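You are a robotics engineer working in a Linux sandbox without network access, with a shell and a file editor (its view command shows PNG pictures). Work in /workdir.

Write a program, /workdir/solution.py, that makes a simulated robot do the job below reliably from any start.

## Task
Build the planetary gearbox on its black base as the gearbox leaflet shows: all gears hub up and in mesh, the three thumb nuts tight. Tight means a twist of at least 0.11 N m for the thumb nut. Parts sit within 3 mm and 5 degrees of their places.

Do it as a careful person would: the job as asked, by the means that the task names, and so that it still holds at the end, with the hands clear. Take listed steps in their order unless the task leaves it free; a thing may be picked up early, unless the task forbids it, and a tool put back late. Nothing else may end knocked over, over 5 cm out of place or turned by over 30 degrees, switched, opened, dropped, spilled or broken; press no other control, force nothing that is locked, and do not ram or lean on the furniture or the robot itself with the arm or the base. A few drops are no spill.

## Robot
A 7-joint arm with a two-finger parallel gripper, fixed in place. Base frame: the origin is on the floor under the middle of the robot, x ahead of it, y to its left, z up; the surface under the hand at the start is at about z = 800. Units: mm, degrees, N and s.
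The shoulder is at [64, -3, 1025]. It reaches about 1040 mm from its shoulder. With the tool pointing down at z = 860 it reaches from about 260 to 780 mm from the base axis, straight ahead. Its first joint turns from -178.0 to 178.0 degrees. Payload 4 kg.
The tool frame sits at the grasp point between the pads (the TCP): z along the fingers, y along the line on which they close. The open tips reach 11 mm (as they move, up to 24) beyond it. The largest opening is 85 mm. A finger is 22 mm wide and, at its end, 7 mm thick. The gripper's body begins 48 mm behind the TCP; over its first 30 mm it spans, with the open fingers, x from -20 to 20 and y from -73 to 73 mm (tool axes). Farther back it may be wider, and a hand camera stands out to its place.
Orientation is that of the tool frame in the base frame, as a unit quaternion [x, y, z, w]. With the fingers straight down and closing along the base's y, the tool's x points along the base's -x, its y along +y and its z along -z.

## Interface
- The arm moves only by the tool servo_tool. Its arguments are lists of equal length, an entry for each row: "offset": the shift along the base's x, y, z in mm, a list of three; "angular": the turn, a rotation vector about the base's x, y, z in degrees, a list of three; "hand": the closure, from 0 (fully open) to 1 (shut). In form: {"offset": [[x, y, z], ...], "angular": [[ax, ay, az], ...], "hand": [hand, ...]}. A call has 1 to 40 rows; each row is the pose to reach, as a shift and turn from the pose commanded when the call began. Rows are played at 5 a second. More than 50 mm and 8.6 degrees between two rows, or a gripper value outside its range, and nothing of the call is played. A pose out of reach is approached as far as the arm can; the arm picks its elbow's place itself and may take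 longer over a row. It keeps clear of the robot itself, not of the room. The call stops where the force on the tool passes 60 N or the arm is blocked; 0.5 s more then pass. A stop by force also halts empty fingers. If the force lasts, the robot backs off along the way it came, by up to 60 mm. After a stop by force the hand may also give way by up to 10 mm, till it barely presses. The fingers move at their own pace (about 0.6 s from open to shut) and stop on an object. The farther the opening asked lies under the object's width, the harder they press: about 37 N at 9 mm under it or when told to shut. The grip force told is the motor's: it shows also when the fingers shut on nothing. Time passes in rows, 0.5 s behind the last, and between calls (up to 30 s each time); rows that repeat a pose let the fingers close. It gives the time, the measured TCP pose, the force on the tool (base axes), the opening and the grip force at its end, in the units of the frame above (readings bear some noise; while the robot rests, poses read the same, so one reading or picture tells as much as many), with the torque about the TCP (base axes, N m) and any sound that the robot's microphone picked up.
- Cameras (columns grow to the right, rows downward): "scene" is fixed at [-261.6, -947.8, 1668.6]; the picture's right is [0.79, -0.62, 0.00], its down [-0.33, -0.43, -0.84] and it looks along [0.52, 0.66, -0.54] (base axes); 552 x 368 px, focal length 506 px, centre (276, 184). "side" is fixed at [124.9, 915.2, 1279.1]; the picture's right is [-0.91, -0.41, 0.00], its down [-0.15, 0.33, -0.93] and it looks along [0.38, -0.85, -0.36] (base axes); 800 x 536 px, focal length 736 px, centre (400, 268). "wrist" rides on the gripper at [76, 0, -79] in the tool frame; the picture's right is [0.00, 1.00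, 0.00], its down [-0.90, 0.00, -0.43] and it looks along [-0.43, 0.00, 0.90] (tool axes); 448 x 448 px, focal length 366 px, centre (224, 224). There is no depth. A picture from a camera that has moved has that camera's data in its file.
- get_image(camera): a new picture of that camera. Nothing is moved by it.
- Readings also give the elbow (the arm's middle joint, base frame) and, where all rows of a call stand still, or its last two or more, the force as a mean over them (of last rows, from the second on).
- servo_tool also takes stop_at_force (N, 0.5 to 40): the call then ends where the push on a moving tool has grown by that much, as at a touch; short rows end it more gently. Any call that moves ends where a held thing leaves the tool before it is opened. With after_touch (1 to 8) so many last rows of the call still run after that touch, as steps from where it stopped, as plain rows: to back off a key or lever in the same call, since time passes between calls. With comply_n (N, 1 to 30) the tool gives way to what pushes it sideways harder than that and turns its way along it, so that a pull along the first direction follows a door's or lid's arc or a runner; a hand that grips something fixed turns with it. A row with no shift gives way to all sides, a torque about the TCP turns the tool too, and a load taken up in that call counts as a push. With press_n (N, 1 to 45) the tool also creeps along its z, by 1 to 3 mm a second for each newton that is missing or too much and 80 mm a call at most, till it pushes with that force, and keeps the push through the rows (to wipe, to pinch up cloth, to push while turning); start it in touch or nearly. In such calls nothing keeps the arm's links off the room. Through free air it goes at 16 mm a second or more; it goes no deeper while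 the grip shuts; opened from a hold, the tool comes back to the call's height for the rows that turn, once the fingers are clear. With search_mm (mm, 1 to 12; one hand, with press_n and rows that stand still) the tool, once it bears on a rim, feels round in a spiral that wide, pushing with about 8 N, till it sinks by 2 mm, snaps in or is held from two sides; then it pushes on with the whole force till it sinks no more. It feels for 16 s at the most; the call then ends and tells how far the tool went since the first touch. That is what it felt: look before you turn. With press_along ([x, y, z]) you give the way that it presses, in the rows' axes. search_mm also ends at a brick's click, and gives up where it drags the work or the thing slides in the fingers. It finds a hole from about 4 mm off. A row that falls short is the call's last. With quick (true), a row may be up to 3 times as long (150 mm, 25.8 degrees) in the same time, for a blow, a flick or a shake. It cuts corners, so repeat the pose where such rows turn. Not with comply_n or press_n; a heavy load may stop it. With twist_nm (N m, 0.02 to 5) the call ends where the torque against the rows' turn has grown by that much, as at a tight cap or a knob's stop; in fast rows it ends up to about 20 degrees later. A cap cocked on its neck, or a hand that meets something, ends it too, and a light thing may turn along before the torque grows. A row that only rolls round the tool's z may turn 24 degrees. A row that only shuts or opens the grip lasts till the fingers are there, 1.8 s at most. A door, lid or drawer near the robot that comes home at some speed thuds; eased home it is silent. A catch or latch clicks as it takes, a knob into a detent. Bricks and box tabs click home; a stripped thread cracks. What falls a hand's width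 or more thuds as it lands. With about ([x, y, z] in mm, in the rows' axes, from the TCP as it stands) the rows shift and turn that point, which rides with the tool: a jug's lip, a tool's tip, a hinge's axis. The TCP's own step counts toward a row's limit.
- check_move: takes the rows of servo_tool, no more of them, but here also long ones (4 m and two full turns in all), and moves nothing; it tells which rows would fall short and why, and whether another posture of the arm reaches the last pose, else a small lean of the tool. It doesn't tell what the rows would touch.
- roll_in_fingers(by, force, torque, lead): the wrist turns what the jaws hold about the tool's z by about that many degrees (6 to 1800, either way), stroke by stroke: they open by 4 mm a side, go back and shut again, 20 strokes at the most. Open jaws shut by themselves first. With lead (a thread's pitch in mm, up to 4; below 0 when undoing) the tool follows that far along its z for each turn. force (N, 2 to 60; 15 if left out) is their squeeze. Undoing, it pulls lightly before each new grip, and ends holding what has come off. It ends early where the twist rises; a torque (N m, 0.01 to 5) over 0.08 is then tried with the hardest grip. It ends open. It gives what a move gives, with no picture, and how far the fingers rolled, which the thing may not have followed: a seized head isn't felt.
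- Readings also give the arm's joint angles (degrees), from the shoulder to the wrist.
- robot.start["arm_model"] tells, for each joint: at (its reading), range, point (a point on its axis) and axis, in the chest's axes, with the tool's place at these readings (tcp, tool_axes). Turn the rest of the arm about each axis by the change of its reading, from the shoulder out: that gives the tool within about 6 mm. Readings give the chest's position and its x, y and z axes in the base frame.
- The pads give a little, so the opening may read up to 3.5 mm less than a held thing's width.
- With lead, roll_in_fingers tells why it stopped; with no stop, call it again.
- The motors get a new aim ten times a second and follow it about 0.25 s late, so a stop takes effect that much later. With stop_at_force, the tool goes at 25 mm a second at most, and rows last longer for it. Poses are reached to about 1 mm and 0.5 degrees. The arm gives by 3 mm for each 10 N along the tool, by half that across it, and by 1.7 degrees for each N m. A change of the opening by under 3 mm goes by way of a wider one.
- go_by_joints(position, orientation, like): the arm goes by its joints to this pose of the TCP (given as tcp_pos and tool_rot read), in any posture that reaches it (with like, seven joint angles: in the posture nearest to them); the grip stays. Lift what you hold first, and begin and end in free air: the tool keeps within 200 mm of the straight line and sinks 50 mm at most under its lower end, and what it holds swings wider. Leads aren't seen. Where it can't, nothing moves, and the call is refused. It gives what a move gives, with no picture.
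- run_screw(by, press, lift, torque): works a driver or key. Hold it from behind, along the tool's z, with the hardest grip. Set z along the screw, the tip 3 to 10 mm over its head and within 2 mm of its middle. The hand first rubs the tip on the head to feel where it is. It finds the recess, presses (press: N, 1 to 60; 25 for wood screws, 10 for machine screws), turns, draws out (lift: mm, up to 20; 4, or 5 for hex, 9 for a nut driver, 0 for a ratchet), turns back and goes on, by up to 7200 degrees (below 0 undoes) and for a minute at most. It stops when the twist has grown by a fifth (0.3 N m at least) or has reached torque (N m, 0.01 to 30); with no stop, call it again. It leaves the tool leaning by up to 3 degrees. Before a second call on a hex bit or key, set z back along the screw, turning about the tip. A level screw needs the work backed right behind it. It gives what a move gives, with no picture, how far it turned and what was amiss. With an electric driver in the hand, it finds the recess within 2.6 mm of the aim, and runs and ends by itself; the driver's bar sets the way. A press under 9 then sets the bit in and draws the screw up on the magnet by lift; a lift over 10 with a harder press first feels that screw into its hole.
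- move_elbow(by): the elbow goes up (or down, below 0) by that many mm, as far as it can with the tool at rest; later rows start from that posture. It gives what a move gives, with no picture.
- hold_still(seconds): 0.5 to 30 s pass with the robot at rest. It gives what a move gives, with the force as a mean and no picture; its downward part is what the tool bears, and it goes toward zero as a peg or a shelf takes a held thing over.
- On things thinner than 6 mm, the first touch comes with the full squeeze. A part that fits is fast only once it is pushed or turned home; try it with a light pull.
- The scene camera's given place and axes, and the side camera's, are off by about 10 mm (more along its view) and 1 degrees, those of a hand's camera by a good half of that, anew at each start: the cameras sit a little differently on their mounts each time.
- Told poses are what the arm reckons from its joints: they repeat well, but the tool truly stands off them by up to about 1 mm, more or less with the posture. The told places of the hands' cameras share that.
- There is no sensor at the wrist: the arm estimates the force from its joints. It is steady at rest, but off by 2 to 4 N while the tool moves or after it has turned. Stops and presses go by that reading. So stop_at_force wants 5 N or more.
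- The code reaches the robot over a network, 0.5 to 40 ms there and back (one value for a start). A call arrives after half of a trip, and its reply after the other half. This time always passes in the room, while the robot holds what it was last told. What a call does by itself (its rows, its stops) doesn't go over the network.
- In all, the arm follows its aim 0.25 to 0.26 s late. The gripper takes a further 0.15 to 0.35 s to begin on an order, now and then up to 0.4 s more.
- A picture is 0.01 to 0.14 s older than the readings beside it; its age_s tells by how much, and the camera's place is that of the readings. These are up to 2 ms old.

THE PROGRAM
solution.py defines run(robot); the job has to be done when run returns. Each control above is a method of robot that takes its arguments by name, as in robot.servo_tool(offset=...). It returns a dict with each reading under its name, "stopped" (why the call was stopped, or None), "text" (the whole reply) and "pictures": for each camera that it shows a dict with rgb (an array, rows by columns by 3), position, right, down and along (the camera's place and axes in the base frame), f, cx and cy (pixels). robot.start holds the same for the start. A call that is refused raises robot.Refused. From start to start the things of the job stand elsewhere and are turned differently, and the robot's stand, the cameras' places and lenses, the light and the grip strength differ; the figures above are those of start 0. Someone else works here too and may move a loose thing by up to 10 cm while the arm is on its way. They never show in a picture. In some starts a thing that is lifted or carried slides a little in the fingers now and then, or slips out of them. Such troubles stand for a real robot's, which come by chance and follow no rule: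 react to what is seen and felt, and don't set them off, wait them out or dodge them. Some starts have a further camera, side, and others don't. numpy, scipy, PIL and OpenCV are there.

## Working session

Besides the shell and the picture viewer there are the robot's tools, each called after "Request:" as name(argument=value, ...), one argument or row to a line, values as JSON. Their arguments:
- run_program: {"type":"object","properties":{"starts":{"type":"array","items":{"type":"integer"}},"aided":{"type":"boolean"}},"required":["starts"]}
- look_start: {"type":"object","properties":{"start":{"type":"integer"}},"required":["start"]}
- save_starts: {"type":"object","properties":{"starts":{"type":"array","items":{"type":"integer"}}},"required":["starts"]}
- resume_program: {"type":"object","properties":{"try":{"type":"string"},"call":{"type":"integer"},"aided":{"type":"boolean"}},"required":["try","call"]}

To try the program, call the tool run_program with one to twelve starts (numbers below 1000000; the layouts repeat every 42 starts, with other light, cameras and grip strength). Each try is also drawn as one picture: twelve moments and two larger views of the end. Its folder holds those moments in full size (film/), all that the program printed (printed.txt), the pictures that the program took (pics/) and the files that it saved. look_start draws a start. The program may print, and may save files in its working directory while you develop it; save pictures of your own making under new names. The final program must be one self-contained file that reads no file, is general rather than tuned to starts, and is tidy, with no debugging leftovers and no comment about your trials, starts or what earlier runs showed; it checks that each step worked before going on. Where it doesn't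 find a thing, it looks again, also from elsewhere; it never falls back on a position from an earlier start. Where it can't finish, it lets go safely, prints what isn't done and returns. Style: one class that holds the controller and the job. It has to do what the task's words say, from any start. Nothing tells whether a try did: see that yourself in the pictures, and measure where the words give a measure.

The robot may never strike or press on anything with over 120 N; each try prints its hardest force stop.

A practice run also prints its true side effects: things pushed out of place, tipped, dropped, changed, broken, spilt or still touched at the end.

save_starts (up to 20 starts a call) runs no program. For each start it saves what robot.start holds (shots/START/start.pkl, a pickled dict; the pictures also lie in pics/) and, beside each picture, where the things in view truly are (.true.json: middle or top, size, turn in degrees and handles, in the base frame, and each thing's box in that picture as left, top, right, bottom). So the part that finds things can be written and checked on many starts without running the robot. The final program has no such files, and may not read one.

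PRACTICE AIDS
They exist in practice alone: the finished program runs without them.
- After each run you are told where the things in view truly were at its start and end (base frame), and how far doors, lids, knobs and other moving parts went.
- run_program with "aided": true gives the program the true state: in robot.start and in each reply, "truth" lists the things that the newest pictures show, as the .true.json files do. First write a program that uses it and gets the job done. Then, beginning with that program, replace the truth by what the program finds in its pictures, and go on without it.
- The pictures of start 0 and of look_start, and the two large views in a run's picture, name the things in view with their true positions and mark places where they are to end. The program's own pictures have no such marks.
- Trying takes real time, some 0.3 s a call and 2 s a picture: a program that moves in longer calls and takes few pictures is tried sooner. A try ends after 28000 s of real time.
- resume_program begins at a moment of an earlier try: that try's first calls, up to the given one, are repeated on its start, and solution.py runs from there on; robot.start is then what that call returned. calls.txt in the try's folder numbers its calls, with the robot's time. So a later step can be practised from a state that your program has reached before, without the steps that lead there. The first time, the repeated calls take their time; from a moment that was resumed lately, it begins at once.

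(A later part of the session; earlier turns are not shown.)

Request:
run_program(
  starts=[117,118,119,120,121,122,123,124,125,206,208,235],
)

```text
start 117: the program ran to its end; ended at 1995 s after 593 calls; force stops 0; side effects: none; picture: runs/028_start117/film.png
truly, at the start (base frame, mm): planet pin middle [490.0, 171.0, 815.0], turned 78.0 degrees; planet gear middle [689.0, 470.0, 810.0], turned 129.0 degrees; planet pin middle [676.0, 138.0, 815.0], turned -21.0 degrees; planet gear middle [525.0, 293.0, 810.0], turned 171.0 degrees; planet pin middle [716.0, 328.0, 815.0], turned -128.0 degrees; planet gear middle [530.0, 213.0, 810.0], turned -47.0 degrees; sun gear middle [752.0, 163.0, 810.0], turned -84.0 degrees; ring gear middle [625.0, -80.0, 842.0], turned -101.0 degrees; bearing bridge middle [575.0, -315.0, 817.0], turned 51.0 degrees; thumb nut middle [667.0, -161.0, 815.0], turned -173.0 degrees; thumb nut middle [736.0, -228.0, 807.0], turned -45.0 degrees; thumb nut middle [857.0, -119.0, 807.0], turned -111.0 degrees; ring board middle [599.0, -184.0, 804.0], turned -91.0 degrees
truly, at the end (base frame, mm): planet pin middle [675.0, 76.0, 871.0], turned 91.0 degrees; planet gear middle [675.0, 35.0, 876.0], turned 54.0 degrees; planet pin middle [639.0, 55.0, 871.0], turned -110.0 degrees; planet gear middle [674.0, 76.0, 876.0], turned 175.0 degrees; planet pin middle [675.0, 34.0, 871.0], turned 175.0 degrees; planet gear middle [639.0, 55.0, 876.0], turned -66.0 degrees; sun gear middle [663.0, 55.0, 876.0], turned -130.0 degrees; ring gear middle [663.0, 55.0, 900.0], turned -87.0 degrees; bearing bridge middle [656.0, 43.0, 916.0], turned 150.0 degrees; thumb nut middle [635.0, 103.0, 920.0], turned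 -79.0 degrees; thumb nut middle [718.0, 55.0, 920.0], turned 50.0 degrees; thumb nut middle [635.0, 7.0, 920.0], turned -37.0 degrees; gearbox base middle [670.0, 55.0, 860.0], turned -90.0 degrees; ring board middle [599.0, -184.0, 804.0], turned -91.0 degrees
truly, parts that move: vise handle turns from 0 (shut) to 360 (open) degrees: 0 at the start, 0 to 0 on the way, 0 at the end
The gearbox is built and its three thumb nuts are tight.
fitted 12 real 4212 cpu 136 MB 320

start 118: the program ran to its end; ended at 1522 s after 467 calls; force stops 0; side effects: none; picture: runs/028_start118/film.png
truly, at the start (base frame, mm): planet pin middle [527.0, -299.0, 815.0], turned 159.0 degrees; planet gear middle [569.0, -232.0, 810.0], turned 97.0 degrees; planet pin middle [506.0, -143.0, 823.0], turned 124.0 degrees; planet gear middle [261.0, -326.0, 810.0], turned -62.0 degrees; planet pin middle [302.0, -311.0, 815.0], turned -106.0 degrees; planet gear middle [493.0, -382.0, 810.0], turned 132.0 degrees; sun gear middle [434.0, -85.0, 810.0], turned 138.0 degrees; ring gear middle [178.0, -384.0, 839.0], turned -50.0 degrees; bearing bridge middle [15.0, -491.0, 813.0], turned 113.0 degrees; thumb nut middle [137.0, -457.0, 815.0], turned 48.0 degrees; thumb nut middle [151.0, -520.0, 815.0], turned -55.0 degrees; thumb nut middle [144.0, -581.0, 815.0], turned -139.0 degrees; ring board middle [138.0, -541.0, 804.0], turned -135.0 degrees; gearbox base middle [336.0, -399.0, 860.0], turned -135.0 degrees
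truly, at the end (base frame, mm): planet pin middle [325.0, -417.0, 871.0], turned 100.0 degrees; planet gear middle [325.0, -417.0, 876.0], turned -156.0 degrees; planet pin middle [354.0, -388.0, 871.0], turned 136.0 degrees; planet gear middle [354.0, -387.0, 876.0], turned -5.0 degrees; planet pin middle [314.0, -377.0, 871.0], turned 66.0 degrees; planet gear middle [314.0, -377.0, 876.0], turned -155.0 degrees; sun gear middle [331.0, -394.0, 876.0], turned 21.0 degrees; ring gear middle [331.0, -394.0, 900.0], turned -7.0 degrees; bearing bridge middle [318.0, -398.0, 916.0], turned 105.0 degrees; thumb nut middle [278.0, -409.0, 920.0], turned 135.0 degrees; thumb nut middle [345.0, -341.0, 920.0], turned 46.0 degrees; thumb nut middle [370.0, -433.0, 920.0], turned -32.0 degrees; gearbox base middle [336.0, -399.0, 860.0], turned -135.0 degrees; ring board middle [138.0, -541.0, 804.0], turned -135.0 degrees; gear board middle [470.0, -223.0, 809.0], turned -135.0 degrees
truly, parts that move: vise release button slides from 0 (shut) to 6 (open) mm: -0 at the start, -0 to -0 on the way, -0 at the end
The gearbox is built and its three thumb nuts are tight.
fitted 12 real 3147 cpu 101 MB 314

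start 119: the program ran to its end; ended at 1751 s after 590 calls; force stops 0; side effects: none; picture: runs/028_start119/film.png
truly, at the start (base frame, mm): planet pin middle [497.0, 410.0, 815.0], turned 109.0 degrees; planet gear middle [676.0, 107.0, 810.0], turned -97.0 degrees; planet pin middle [642.0, 123.0, 823.0], turned 47.0 degrees; planet gear middle [464.0, 307.0, 810.0], turned -94.0 degrees; planet pin middle [728.0, -91.0, 815.0], turned -164.0 degrees; planet gear middle [658.0, 240.0, 814.0], turned 51.0 degrees; sun gear middle [467.0, 189.0, 810.0], turned 159.0 degrees; ring gear middle [478.0, -34.0, 834.0], turned -150.0 degrees; bearing bridge middle [583.0, -357.0, 817.0], turned 69.0 degrees; thumb nut middle [772.0, -59.0, 807.0], turned 63.0 degrees; thumb nut middle [671.0, -375.0, 815.0], turned 103.0 degrees; thumb nut middle [469.0, -174.0, 807.0], turned -177.0 degrees; gear board middle [590.0, 225.0, 809.0], turned -90.0 degrees
truly, at the end (base frame, mm): planet pin middle [625.0, 25.0, 871.0], turned 123.0 degrees; planet gear middle [625.0, 25.0, 876.0], turned -105.0 degrees; planet pin middle [589.0, 5.0, 871.0], turned 36.0 degrees; planet gear middle [589.0, 5.0, 876.0], turned -135.0 degrees; planet pin middle [625.0, -16.0, 871.0], turned 153.0 degrees; planet gear middle [625.0, -16.0, 876.0], turned -18.0 degrees; sun gear middle [613.0, 5.0, 876.0], turned 150.0 degrees; ring gear middle [613.0, 5.0, 900.0], turned -140.0 degrees; bearing bridge middle [606.0, -7.0, 916.0], turned 150.0 degrees; thumb nut middle [586.0, 53.0, 920.0], turned 142.0 degrees; thumb nut middle [668.0, 5.0, 920.0], turned -153.0 degrees; thumb nut middle [586.0, -43.0, 920.0], turned -94.0 degrees; gearbox base middle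 [620.0, 5.0, 860.0], turned -90.0 degrees; gear board middle [590.0, 225.0, 809.0], turned -90.0 degrees
truly, parts that move: vise release button slides from 0 (shut) to 6 (open) mm: -0 at the start, -0 to -0 on the way, -0 at the end
The gearbox is built and its three thumb nuts are tight.
fitted 12 real 3345 cpu 178 MB 384

start 120: the program ran to its end; ended at 1646 s after 533 calls; force stops 0; side effects: none; picture: runs/028_start120/film.png
truly, at the start (base frame, mm): planet pin middle [458.0, 148.0, 815.0], turned -163.0 degrees; planet gear middle [482.0, 190.0, 810.0], turned 89.0 degrees; planet pin middle [735.0, 205.0, 815.0], turned 9.0 degrees; planet gear middle [486.0, 369.0, 810.0], turned 36.0 degrees; planet pin middle [520.0, 169.0, 815.0], turned -177.0 degrees; planet gear middle [720.0, 131.0, 810.0], turned 170.0 degrees; sun gear middle [574.0, 396.0, 818.0], turned 86.0 degrees; ring gear middle [494.0, -115.0, 840.0], turned -11.0 degrees; bearing bridge middle [529.0, -265.0, 817.0], turned -67.0 degrees; thumb nut middle [511.0, 127.0, 807.0], turned 54.0 degrees; thumb nut middle [646.0, -57.0, 815.0], turned 76.0 degrees; thumb nut middle [760.0, -78.0, 807.0], turned -95.0 degrees
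truly, at the end (base frame, mm): planet pin middle [625.0, 84.0, 871.0], turned 103.0 degrees; planet gear middle [625.0, 125.0, 876.0], turned 128.0 degrees; planet gear middle [590.0, 105.0, 876.0], turned -20.0 degrees; planet pin middle [625.0, 126.0, 871.0], turned 93.0 degrees; planet gear middle [625.0, 84.0, 876.0], turned -52.0 degrees; sun gear middle [613.0, 105.0, 876.0], turned 66.0 degrees; ring gear middle [613.0, 104.0, 900.0], turned 8.0 degrees; bearing bridge middle [606.0, 116.0, 916.0], turned 30.0 degrees; thumb nut middle [668.0, 105.0, 920.0], turned -22.0 degrees; thumb nut middle [586.0, 153.0, 920.0], turned 169.0 degrees; thumb nut middle [586.0, 57.0, 920.0], turned -12.0 degrees; gearbox base middle [620.0, 105.0, 860.0], turned -90.0 degrees; ring board middle [603.0, -146.0, 804.0], turned -92.0 degrees
truly, parts that move: vise release button slides from 0 (shut) to 6 (open) mm: -0 at the start, -0 to -0 on the way, -0 at the end; vise handle turns from 0 (shut) to 360 (open) degrees: 0 at the start, 0 to 0 on the way, 0 at the end
The gearbox is built and its three thumb nuts are tight.
fitted 12 real 3142 cpu 160 MB 378

start 121: the program ran to its end; ended at 1652 s after 539 calls; force stops 0; side effects: none; picture: runs/028_start121/film.png
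truly, at the start (base frame, mm): planet pin middle [159.0, 669.0, 823.0], turned 71.0 degrees; planet gear middle [358.0, 580.0, 810.0], turned 18.0 degrees; planet pin middle [218.0, 541.0, 823.0], turned -87.0 degrees; planet gear middle [84.0, 725.0, 810.0], turned 3.0 degrees; planet pin middle [301.0, 536.0, 823.0], turned -71.0 degrees; planet gear middle [197.0, 475.0, 810.0], turned 104.0 degrees; sun gear middle [90.0, 572.0, 810.0], turned -117.0 degrees; ring gear middle [453.0, 280.0, 842.0], turned -173.0 degrees; bearing bridge middle [662.0, 182.0, 815.0], turned -145.0 degrees; thumb nut middle [374.0, 376.0, 807.0], turned -95.0 degrees; thumb nut middle [662.0, 401.0, 807.0], turned -45.0 degrees; thumb nut middle [665.0, 306.0, 815.0], turned 168.0 degrees; gearbox base middle [399.0, 477.0, 860.0], turned -45.0 degrees; ring board middle [552.0, 292.0, 804.0], turned -48.0 degrees
truly, at the end (base frame, mm): planet pin middle [377.0, 456.0, 871.0], turned 45.0 degrees; planet gear middle [388.0, 496.0, 876.0], turned -4.0 degrees; planet pin middle [388.0, 496.0, 871.0], turned -83.0 degrees; planet gear middle [377.0, 456.0, 876.0], turned -4.0 degrees; planet pin middle [418.0, 467.0, 871.0], turned -149.0 degrees; planet gear middle [418.0, 467.0, 876.0], turned -157.0 degrees; sun gear middle [395.0, 473.0, 876.0], turned -129.0 degrees; ring gear middle [394.0, 473.0, 900.0], turned -147.0 degrees; bearing bridge middle [405.0, 483.0, 916.0], turned -45.0 degrees; thumb nut middle [341.0, 487.0, 920.0], turned 157.0 degrees; thumb nut middle [433.0, 512.0, 920.0], turned 31.0 degrees; thumb nut middle [409.0, 420.0, 920.0], turned -104.0 degrees; gearbox base middle [399.0, 478.0, 860.0], turned -45.0 degrees; ring board middle [552.0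, 292.0, 804.0], turned -48.0 degrees; gear board middle [218.0, 594.0, 809.0], turned -44.0 degrees
truly, parts that move: vise handle turns from 0 (shut) to 360 (open) degrees: 0 at the start, 0 to 0 on the way, 0 at the end; vise release button slides from 0 (shut) to 6 (open) mm: -0 at the start, -0 to -0 on the way, -0 at the end
The gearbox is built and its three thumb nuts are tight.
fitted 12 real 3076 cpu 117 MB 313

start 122: the program ran to its end; ended at 1591 s after 516 calls; force stops 0; side effects: none; picture: runs/028_start122/film.png
truly, at the start (base frame, mm): planet pin middle [357.0, 50.0, 815.0], turned -69.0 degrees; planet gear middle [464.0, 311.0, 818.0], turned -111.0 degrees; planet pin middle [430.0, 84.0, 815.0], turned 93.0 degrees; planet gear middle [396.0, 279.0, 810.0], turned -4.0 degrees; planet pin middle [396.0, 149.0, 815.0], turned -56.0 degrees; planet gear middle [593.0, 327.0, 810.0], turned 146.0 degrees; sun gear middle [558.0, 394.0, 814.0], turned 10.0 degrees; ring gear middle [636.0, -182.0, 834.0], turned 169.0 degrees; bearing bridge middle [399.0, -256.0, 817.0], turned -159.0 degrees; thumb nut middle [653.0, -22.0, 807.0], turned -86.0 degrees; thumb nut middle [545.0, -308.0, 815.0], turned -70.0 degrees; thumb nut middle [497.0, -262.0, 815.0], turned 9.0 degrees; gear board middle [490.0, 275.0, 809.0], turned -90.0 degrees; gearbox base middle [520.0, 55.0, 860.0], turned -90.0 degrees; gearbox leaflet middle [758.0, 279.0, 933.0], turned -98.0 degrees
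truly, at the end (base frame, mm): planet pin middle [525.0, 76.0, 871.0], turned -17.0 degrees; planet gear middle [488.0, 55.0, 876.0], turned -131.0 degrees; planet pin middle [525.0, 34.0, 871.0], turned 50.0 degrees; planet gear middle [524.0, 76.0, 876.0], turned 21.0 degrees; planet pin middle [489.0, 55.0, 871.0], turned -78.0 degrees; planet gear middle [524.0, 34.0, 876.0], turned 49.0 degrees; sun gear middle [513.0, 55.0, 876.0], turned -6.0 degrees; ring gear middle [512.0, 55.0, 900.0], turned -168.0 degrees; bearing bridge middle [527.0, 55.0, 916.0], turned -90.0 degrees; thumb nut middle [485.0, 7.0, 920.0], turned -8.0 degrees; thumb nut middle [485.0, 103.0, 920.0], turned 54.0 degrees; thumb nut middle [568.0, 55.0, 920.0], turned 115.0 degrees; gearbox base middle [520.0, 55.0, 860.0], turned -90.0 degrees; ring board middle [480.0, -185.0, 804.0], turned -90.0 degrees; gear board middle [490.0, 275.0, 809.0], turned -90.0 degrees
truly, parts that move: vise release button slides from 0 (shut) to 6 (open) mm: -0 at the start, -0 to -0 on the way, -0 at the end
The gearbox is built and its three thumb nuts are tight.
fitted 12 real 3168 cpu 146 MB 392

start 123: the program ran to its end; ended at 1481 s after 456 calls; force stops 0; side effects: none; picture: runs/028_start123/film.png
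truly, at the start (base frame, mm): planet pin middle [603.0, 213.0, 815.0], turned -85.0 degrees; planet gear middle [411.0, 445.0, 810.0], turned 72.0 degrees; planet pin middle [441.0, 251.0, 815.0], turned -120.0 degrees; planet gear middle [514.0, 458.0, 810.0], turned -7.0 degrees; planet pin middle [410.0, 93.0, 815.0], turned 16.0 degrees; planet gear middle [402.0, 205.0, 810.0], turned 126.0 degrees; sun gear middle [411.0, 304.0, 810.0], turned 16.0 degrees; ring gear middle [501.0, -43.0, 842.0], turned -119.0 degrees; bearing bridge middle [724.0, -174.0, 809.0], turned -108.0 degrees; thumb nut middle [463.0, -192.0, 815.0], turned -73.0 degrees; thumb nut middle [400.0, -236.0, 807.0], turned -130.0 degrees; thumb nut middle [457.0, 152.0, 807.0], turned 152.0 degrees; ring board middle [530.0, -135.0, 804.0], turned -90.0 degrees; gearbox base middle [570.0, 105.0, 860.0], turned -90.0 degrees
truly, at the end (base frame, mm): planet pin middle [540.0, 104.0, 871.0], turned -125.0 degrees; planet gear middle [540.0, 104.0, 876.0], turned 21.0 degrees; planet pin middle [576.0, 84.0, 871.0], turned 169.0 degrees; planet gear middle [575.0, 125.0, 876.0], turned 20.0 degrees; planet pin middle [575.0, 126.0, 871.0], turned 33.0 degrees; planet gear middle [576.0, 84.0, 876.0], turned 21.0 degrees; sun gear middle [563.0, 104.0, 876.0], turned -4.0 degrees; ring gear middle [564.0, 104.0, 900.0], turned -98.0 degrees; bearing bridge middle [578.0, 104.0, 916.0], turned -90.0 degrees; thumb nut middle [536.0, 152.0, 920.0], turned 45.0 degrees; thumb nut middle [536.0, 57.0, 920.0], turned -24.0 degrees; thumb nut middle [618.0, 105.0, 920.0], turned 99.0 degrees; gearbox base middle [570.0, 105.0, 860.0], turned -90.0 degrees; ring board middle [530.0, -135.0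, 804.0], turned -90.0 degrees; gear board middle [530.0, 314.0, 809.0], turned -88.0 degrees
The gearbox is built and its three thumb nuts are tight.
fitted 12 real 3023 cpu 107 MB 320

start 124: the program ran to its end; ended at 1641 s after 526 calls; force stops 0; side effects: none; picture: runs/028_start124/film.png
truly, at the start (base frame, mm): planet pin middle [543.0, 75.0, 823.0], turned 39.0 degrees; planet gear middle [430.0, 272.0, 810.0], turned -142.0 degrees; planet pin middle [549.0, 288.0, 823.0], turned 162.0 degrees; planet gear middle [493.0, 53.0, 816.0], turned 16.0 degrees; planet pin middle [684.0, -142.0, 815.0], turned 178.0 degrees; planet gear middle [411.0, 94.0, 810.0], turned -179.0 degrees; sun gear middle [597.0, 168.0, 815.0], turned 130.0 degrees; ring gear middle [455.0, -224.0, 841.0], turned 139.0 degrees; bearing bridge middle [517.0, -419.0, 817.0], turned 15.0 degrees; thumb nut middle [597.0, -183.0, 815.0], turned 80.0 degrees; thumb nut middle [730.0, -142.0, 807.0], turned -115.0 degrees; thumb nut middle [463.0, -102.0, 807.0], turned 34.0 degrees; ring board middle [562.0, -310.0, 804.0], turned -86.0 degrees; gearbox base middle [570.0, -45.0, 860.0], turned -90.0 degrees
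truly, at the end (base frame, mm): planet pin middle [575.0, -66.0, 871.0], turned -46.0 degrees; planet gear middle [575.0, -25.0, 876.0], turned -111.0 degrees; planet pin middle [539.0, -46.0, 871.0], turned 137.0 degrees; planet gear middle [539.0, -46.0, 876.0], turned -139.0 degrees; planet pin middle [575.0, -25.0, 871.0], turned -145.0 degrees; planet gear middle [575.0, -66.0, 876.0], turned 101.0 degrees; sun gear middle [563.0, -46.0, 876.0], turned -53.0 degrees; ring gear middle [563.0, -46.0, 900.0], turned 139.0 degrees; bearing bridge middle [557.0, -33.0, 916.0], turned 30.0 degrees; thumb nut middle [536.0, -93.0, 920.0], turned 157.0 degrees; thumb nut middle [536.0, 2.0, 920.0], turned 29.0 degrees; thumb nut middle [618.0, -46.0, 920.0], turned -123.0 degrees; gearbox base middle [570.0, -46.0, 860.0], turned -90.0 degrees; gear board middle [534.0, 177.0, 809.0], turned -93.0 degrees; ring board middle [562.0, -310.0, 804.0], turned -86.0 degrees
truly, parts that move: vise release button slides from 0 (shut) to 6 (open) mm: -0 at the start, -0 to -0 on the way, -0 at the end
The gearbox is built and its three thumb nuts are tight.
fitted 12 real 3287 cpu 122 MB 313

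start 125: the program ran to its end; ended at 1573 s after 490 calls; force stops 0; side effects: none; picture: runs/028_start125/film.png
truly, at the start (base frame, mm): planet pin middle [590.0, 216.0, 815.0], turned -172.0 degrees; planet gear middle [412.0, 169.0, 810.0], turned -141.0 degrees; planet pin middle [438.0, -69.0, 815.0], turned 112.0 degrees; planet gear middle [354.0, 150.0, 810.0], turned 163.0 degrees; planet pin middle [426.0, 324.0, 815.0], turned -86.0 degrees; planet gear middle [637.0, 24.0, 810.0], turned -98.0 degrees; sun gear middle [467.0, 355.0, 818.0], turned 73.0 degrees; ring gear middle [487.0, -194.0, 842.0], turned -167.0 degrees; bearing bridge middle [450.0, -383.0, 816.0], turned 20.0 degrees; thumb nut middle [722.0, -230.0, 807.0], turned 124.0 degrees; thumb nut middle [405.0, 68.0, 807.0], turned -149.0 degrees; thumb nut middle [588.0, -202.0, 810.0], turned -119.0 degrees; ring board middle [480.0, -235.0, 804.0], turned -90.0 degrees; gearbox base middle [520.0, 5.0, 860.0], turned -90.0 degrees
truly, at the end (base frame, mm): planet pin middle [525.0, -16.0, 871.0], turned 105.0 degrees; planet gear middle [525.0, -16.0, 876.0], turned 121.0 degrees; planet pin middle [489.0, 5.0, 871.0], turned -126.0 degrees; planet gear middle [489.0, 5.0, 876.0], turned 152.0 degrees; planet pin middle [525.0, 26.0, 871.0], turned -78.0 degrees; planet gear middle [525.0, 26.0, 876.0], turned 62.0 degrees; sun gear middle [513.0, 5.0, 876.0], turned 13.0 degrees; ring gear middle [513.0, 5.0, 900.0], turned -144.0 degrees; bearing bridge middle [506.0, 17.0, 916.0], turned 30.0 degrees; thumb nut middle [486.0, 53.0, 920.0], turned -92.0 degrees; thumb nut middle [568.0, 5.0, 920.0], turned -113.0 degrees; thumb nut middle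 [485.0, -43.0, 920.0], turned -103.0 degrees; gearbox base middle [520.0, 5.0, 860.0], turned -90.0 degrees; ring board middle [480.0, -235.0, 804.0], turned -90.0 degrees; gear board middle [512.0, 244.0, 809.0], turned -90.0 degrees
truly, parts that move: vise handle turns from 0 (shut) to 360 (open) degrees: 0 at the start, 0 to 0 on the way, 0 at the end; vise release button slides from 0 (shut) to 6 (open) mm: -0 at the start, -0 to -0 on the way, -0 at the end
The gearbox is built and its three thumb nuts are tight.
fitted 12 real 3084 cpu 104 MB 314

start 206: the program ran to its end; ended at 1543 s after 481 calls; force stops 0; side effects: none; picture: runs/028_start206/film.png
truly, at the start (base frame, mm): planet pin middle [357.0, 50.0, 815.0], turned -69.0 degrees; planet gear middle [464.0, 311.0, 818.0], turned -111.0 degrees; planet pin middle [430.0, 85.0, 815.0], turned 93.0 degrees; planet gear middle [396.0, 279.0, 810.0], turned -4.0 degrees; planet pin middle [396.0, 149.0, 815.0], turned -56.0 degrees; planet gear middle [593.0, 327.0, 810.0], turned 146.0 degrees; sun gear middle [558.0, 395.0, 814.0], turned 10.0 degrees; ring gear middle [636.0, -181.0, 834.0], turned 169.0 degrees; bearing bridge middle [399.0, -256.0, 817.0], turned -159.0 degrees; thumb nut middle [653.0, -22.0, 807.0], turned -86.0 degrees; thumb nut middle [545.0, -308.0, 815.0], turned -70.0 degrees; thumb nut middle [497.0, -262.0, 815.0], turned 9.0 degrees; gearbox base middle [520.0, 55.0, 860.0], turned -90.0 degrees; ring board middle [480.0, -185.0, 804.0], turned -90.0 degrees; gear board middle [490.0, 275.0, 809.0], turned -90.0 degrees; gearbox leaflet middle [758.0, 279.0, 933.0], turned -98.0 degrees
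truly, at the end (base frame, mm): planet pin middle [526.0, 75.0, 871.0], turned -35.0 degrees; planet gear middle [526.0, 34.0, 876.0], turned 141.0 degrees; planet pin middle [490.0, 55.0, 871.0], turned -80.0 degrees; planet gear middle [526.0, 75.0, 876.0], turned 21.0 degrees; planet pin middle [526.0, 34.0, 871.0], turned -117.0 degrees; planet gear middle [490.0, 55.0, 876.0], turned 113.0 degrees; sun gear middle [514.0, 55.0, 876.0], turned 112.0 degrees; ring gear middle [514.0, 54.0, 900.0], turned -158.0 degrees; bearing bridge middle [528.0, 54.0, 916.0], turned -90.0 degrees; thumb nut middle [486.0, 7.0, 920.0], turned -7.0 degrees; thumb nut middle [486.0, 102.0, 920.0], turned 43.0 degrees; thumb nut middle [569.0, 55.0, 920.0], turned 124.0 degrees; gearbox base middle [521.0, 55.0, 860.0], turned -90.0 degrees; ring board middle [480.0, -185.0, 804.0], turned -90.0 degrees; gear board middle [490.0, 275.0, 809.0], turned -90.0 degrees
truly, parts that move: vise release button slides from 0 (shut) to 6 (open) mm: -0 at the start, -0 to -0 on the way, -0 at the end; vise handle turns from 0 (shut) to 360 (open) degrees: 0 at the start, 0 to 0 on the way, 0 at the end
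The gearbox is built and its three thumb nuts are tight.
fitted 12 real 3206 cpu 111 MB 312

start 208: the program ran to its end; ended at 1752 s after 533 calls; force stops 0; side effects: none; picture: runs/028_start208/film.png
truly, at the start (base frame, mm): planet pin middle [543.0, 75.0, 823.0], turned 39.0 degrees; planet gear middle [430.0, 272.0, 810.0], turned -142.0 degrees; planet pin middle [549.0, 288.0, 823.0], turned 162.0 degrees; planet gear middle [493.0, 53.0, 816.0], turned 16.0 degrees; planet pin middle [684.0, -142.0, 815.0], turned 178.0 degrees; planet gear middle [411.0, 94.0, 810.0], turned -179.0 degrees; sun gear middle [597.0, 168.0, 815.0], turned 130.0 degrees; ring gear middle [455.0, -224.0, 841.0], turned 139.0 degrees; bearing bridge middle [517.0, -419.0, 817.0], turned 15.0 degrees; thumb nut middle [597.0, -183.0, 815.0], turned 80.0 degrees; thumb nut middle [730.0, -142.0, 807.0], turned -115.0 degrees; thumb nut middle [463.0, -102.0, 807.0], turned 34.0 degrees; gearbox base middle [570.0, -45.0, 860.0], turned -90.0 degrees; ring board middle [562.0, -310.0, 804.0], turned -86.0 degrees; gear board middle [534.0, 177.0, 809.0], turned -93.0 degrees; gearbox leaflet middle [776.0, 134.0, 933.0], turned -90.0 degrees
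truly, at the end (base frame, mm): planet gear middle [575.0, -66.0, 876.0], turned 129.0 degrees; planet pin middle [539.0, -45.0, 871.0], turned 125.0 degrees; planet gear middle [540.0, -45.0, 876.0], turned -170.0 degrees; planet pin middle [575.0, -25.0, 871.0], turned -130.0 degrees; planet gear middle [575.0, -24.0, 876.0], turned -139.0 degrees; sun gear middle [563.0, -45.0, 876.0], turned -24.0 degrees; ring gear middle [563.0, -45.0, 900.0], turned 138.0 degrees; bearing bridge middle [556.0, -33.0, 916.0], turned 30.0 degrees; thumb nut middle [535.0, -93.0, 920.0], turned 151.0 degrees; thumb nut middle [536.0, 3.0, 920.0], turned 20.0 degrees; thumb nut middle [618.0, -45.0, 920.0], turned -108.0 degrees; gearbox base middle [570.0, -45.0, 860.0], turned -90.0 degrees; gear board middle [534.0, 177.0, 809.0], turned -93.0 degrees; ring board middle [562.0, -310.0, 804.0], turned -86.0 degrees
truly, parts that move: vise release button slides from 0 (shut) to 6 (open) mm: -0 at the start, -0 to -0 on the way, -0 at the end
The gearbox is built and its three thumb nuts are tight.
fitted 12 real 3497 cpu 123 MB 315

start 235: the program ran to its end; ended at 1511 s after 482 calls; force stops 0; side effects: none; picture: runs/028_start235/film.png
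truly, at the start (base frame, mm): planet pin middle [500.0, 126.0, 815.0], turned 54.0 degrees; planet gear middle [692.0, 153.0, 810.0], turned -30.0 degrees; planet pin middle [654.0, 68.0, 815.0], turned -167.0 degrees; planet gear middle [451.0, 142.0, 810.0], turned -48.0 degrees; planet pin middle [463.0, -156.0, 815.0], turned 175.0 degrees; planet gear middle [622.0, 258.0, 818.0], turned -112.0 degrees; sun gear middle [711.0, 88.0, 810.0], turned -28.0 degrees; ring gear middle [483.0, -240.0, 839.0], turned -68.0 degrees; bearing bridge middle [479.0, -486.0, 814.0], turned 125.0 degrees; thumb nut middle [664.0, -324.0, 815.0], turned 90.0 degrees; thumb nut middle [565.0, -192.0, 807.0], turned -170.0 degrees; thumb nut middle [595.0, -267.0, 815.0], turned 49.0 degrees; gear board middle [583.0, 148.0, 809.0], turned -90.0 degrees; gearbox base middle [620.0, -95.0, 860.0], turned -90.0 degrees
truly, at the end (base frame, mm): planet pin middle [625.0, -74.0, 871.0], turned 66.0 degrees; planet gear middle [589.0, -95.0, 876.0], turned -56.0 degrees; planet gear middle [625.0, -74.0, 876.0], turned -26.0 degrees; planet pin middle [589.0, -95.0, 871.0], turned -173.0 degrees; planet gear middle [625.0, -116.0, 876.0], turned -176.0 degrees; sun gear middle [613.0, -95.0, 876.0], turned -108.0 degrees; ring gear middle [613.0, -95.0, 900.0], turned -64.0 degrees; bearing bridge middle [606.0, -107.0, 916.0], turned 150.0 degrees; thumb nut middle [586.0, -47.0, 920.0], turned -171.0 degrees; thumb nut middle [585.0, -143.0, 920.0], turned -20.0 degrees; thumb nut middle [668.0, -95.0, 920.0], turned 145.0 degrees; gearbox base middle [620.0, -95.0, 860.0], turned -90.0 degrees; gear board middle [583.0, 148.0, 809.0], turned -90.0 degrees
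truly, parts that move: vise release button slides from 0 (shut) to 6 (open) mm: -0 at the start, -0 to -0 on the way, -0 at the end
The gearbox is built and its three thumb nuts are tight.
fitted 12 real 2981 cpu 106 MB 322
```

```bash
cd /workdir/dev; ls -la; cat mk.sh; wc -l p*_*.py; python3 ev.py 028 2>&1 | tail -80
```

```text
total 704
drwxr-xr-x  2 agent agent   4096 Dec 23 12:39 .
drwxr-xr-x 15 agent agent   4096 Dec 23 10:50 ..
-rw-r--r--  1 agent agent  11347 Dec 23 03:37 C.pkl
-rw-r--r--  1 agent agent   2954 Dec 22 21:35 cal0.py
-rw-r--r--  1 agent agent    998 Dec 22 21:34 common.py
-rw-r--r--  1 agent agent   4845 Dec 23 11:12 data.py
-rw-r--r--  1 agent agent   1075 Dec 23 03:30 drops.py
-rw-r--r--  1 agent agent   9332 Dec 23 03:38 e1.py
-rw-r--r--  1 agent agent   6272 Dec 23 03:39 e2.py
-rw-r--r--  1 agent agent    320 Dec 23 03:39 e3.py
-rw-r--r--  1 agent agent   1154 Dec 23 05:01 e4.py
-rw-r--r--  1 agent agent    188 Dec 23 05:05 e5.py
-rw-r--r--  1 agent agent   1193 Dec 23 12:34 e6.py
-rw-r--r--  1 agent agent    390 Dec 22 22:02 ed.py
-rw-r--r--  1 agent agent   1405 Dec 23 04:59 ev.py
-rw-r--r--  1 agent agent   1243 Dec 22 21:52 fit0.pkl
-rw-r--r--  1 agent agent   2794 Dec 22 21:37 geo0.py
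-rw-r--r--  1 agent agent   1471 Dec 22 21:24 lib0.py
-rw-r--r--  1 agent agent   1427 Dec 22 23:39 lint.py
-rw-r--r--  1 agent agent  87700 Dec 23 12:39 main.py
-rwxr-xr-x  1 agent agent    258 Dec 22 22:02 mk.sh
-rw-r--r--  1 agent agent   1267 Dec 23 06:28 mkresume.py
-rw-r--r--  1 agent agent   6610 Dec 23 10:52 p1_geom.py
-rw-r--r--  1 agent agent   4729 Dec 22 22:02 p2_pics.py
-rw-r--r--  1 agent agent  13738 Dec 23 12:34 p3_model.py
-rw-r--r--  1 agent agent  18145 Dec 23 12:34 p4_bench.py
-rw-r--r--  1 agent agent  16746 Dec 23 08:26 p5_arm.py
-rw-r--r--  1 agent agent   9120 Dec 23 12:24 p6_parts.py
-rw-r--r--  1 agent agent  12094 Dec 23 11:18 p7_handle.py
-rw-r--r--  1 agent agent   6518 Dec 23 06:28 p8_job.py
-rwxr-xr-x  1 agent agent    306 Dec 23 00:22 seg.sh
-rw-r--r--  1 agent agent    869 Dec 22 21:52 t1.py
-rw-r--r--  1 agent agent    328 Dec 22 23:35 t10.py
-rw-r--r--  1 agent agent   1249 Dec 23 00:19 t11.py
-rw-r--r--  1 agent agent   1420 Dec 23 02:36 t12.py
-rw-r--r--  1 agent agent   1019 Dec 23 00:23 t13.py
-rw-r--r--  1 agent agent   1237 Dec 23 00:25 t14.py
-rw-r--r--  1 agent agent   2405 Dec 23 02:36 t15.py
-rw-r--r--  1 agent agent   1140 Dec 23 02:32 t16.py
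-rw-r--r--  1 agent agent   1459 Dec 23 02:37 t17.py
-rw-r--r--  1 agent agent   3225 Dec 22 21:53 t2.py
-rw-r--r--  1 agent agent    596 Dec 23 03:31 t20.py
-rw-r--r--  1 agent agent   1610 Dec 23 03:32 t21.py
-rw-r--r--  1 agent agent    584 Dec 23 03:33 t22.py
-rw-r--r--  1 agent agent    604 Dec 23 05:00 t23.py
-rw-r--r--  1 agent agent   1492 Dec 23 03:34 t24.py
-rw-r--r--  1 agent agent    991 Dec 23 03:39 t25.py
-rw-r--r--  1 agent agent   1149 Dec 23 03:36 t26.py
-rw-r--r--  1 agent agent   3433 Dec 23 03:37 t27.py
-rw-r--r--  1 agent agent    811 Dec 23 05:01 t28.py
-rw-r--r--  1 agent agent   1497 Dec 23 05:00 t29.py
-rw-r--r--  1 agent agent   1163 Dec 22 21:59 t3.py
-rw-r--r--  1 agent agent   1072 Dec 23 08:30 t30.py
-rw-r--r--  1 agent agent   1115 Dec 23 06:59 t31.py
-rw-r--r--  1 agent agent    508 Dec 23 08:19 t32.py
-rw-r--r--  1 agent agent    702 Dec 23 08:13 t33.py
-rw-r--r--  1 agent agent    819 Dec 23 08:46 t34.py
-rw-r--r--  1 agent agent    590 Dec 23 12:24 t35.py
-rw-r--r--  1 agent agent   1292 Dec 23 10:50 t36.py
-rw-r--r--  1 agent agent   1476 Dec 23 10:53 t37.py
-rw-r--r--  1 agent agent    330 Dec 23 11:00 t38.py
-rw-r--r--  1 agent agent    839 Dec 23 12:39 t39.py
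-rw-r--r--  1 agent agent   1213 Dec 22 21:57 t4.py
-rw-r--r--  1 agent agent   1373 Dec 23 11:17 t40.py
-rw-r--r--  1 agent agent    479 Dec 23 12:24 t41.py
-rw-r--r--  1 agent agent   1105 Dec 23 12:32 t42.py
-rw-r--r--  1 agent agent    458 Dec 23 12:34 t43.py
-rw-r--r--  1 agent agent   1337 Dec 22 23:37 t5.py
-rw-r--r--  1 agent agent    935 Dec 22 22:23 t6.py
-rw-r--r--  1 agent agent   1211 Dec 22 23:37 t7.py
-rw-r--r--  1 agent agent    308 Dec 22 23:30 t8.py
-rw-r--r--  1 agent agent    842 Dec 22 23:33 t9.py
-rw-r--r--  1 agent agent   1933 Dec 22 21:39 t_collect.py
-rw-r--r--  1 agent agent   4625 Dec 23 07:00 t_dev.py
-rw-r--r--  1 agent agent   1653 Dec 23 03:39 t_drop.py
-rw-r--r--  1 agent agent    552 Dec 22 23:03 t_exp.py
-rw-r--r--  1 agent agent    146 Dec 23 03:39 t_quick.py
-rw-r--r--  1 agent agent 198572 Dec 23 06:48 t_resume.py
-rw-r--r--  1 agent agent    159 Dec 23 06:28 t_stop.py
-rw-r--r--  1 agent agent   2204 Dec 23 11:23 t_stress.py
-rw-r--r--  1 agent agent    661 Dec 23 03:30 v.py
-rw-r--r--  1 agent agent    216 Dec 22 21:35 x0.npy
#!/bin/bash
# mk.sh dev -> solution.py with logging tail; mk.sh final -> the clean program
cd /workdir/dev
if [ "$1" = final ]; then cat p[0-9]_*.py > ../solution.py; else cat p[0-9]_*.py t_dev.py $2 > ../solution.py; fi
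python3 -m py_compile ../solution.py
  183 p1_geom.py
   90 p2_pics.py
  240 p3_model.py
  330 p4_bench.py
  323 p5_arm.py
  163 p6_parts.py
  215 p7_handle.py
  132 p8_job.py
 1676 total
== 028_start117
   lowest confirm 0.86 tight TTT
== 028_start118
   lowest confirm 0.87 tight TTT
== 028_start119
   @296 planet gear i0.0 S(v123) I2.1/t0/z809 PICK INSE C1.39
   lowest confirm 0.89 tight TTT
== 028_start120
   @277 planet gear i0.0 S(v117) I2.0/t0/z809 PICK INSE C1.34
   lowest confirm 0.9 tight TTT
== 028_start121
   lowest confirm 0.88 tight TTT
== 028_start122
   @176 sun gear i0.2 S(v90) I2.2/t0/z809 PICK INSE C1.28
   lowest confirm 0.86 tight TTT
== 028_start123
   lowest confirm 0.9 tight TTT
== 028_start124
   lowest confirm 0.86 tight TTT
== 028_start125
   lowest confirm 0.88 tight TTT
== 028_start206
   lowest confirm 0.86 tight TTT
== 028_start208
   lowest confirm 0.87 tight TTT
== 028_start235
   lowest confirm 0.87 tight TTT
```

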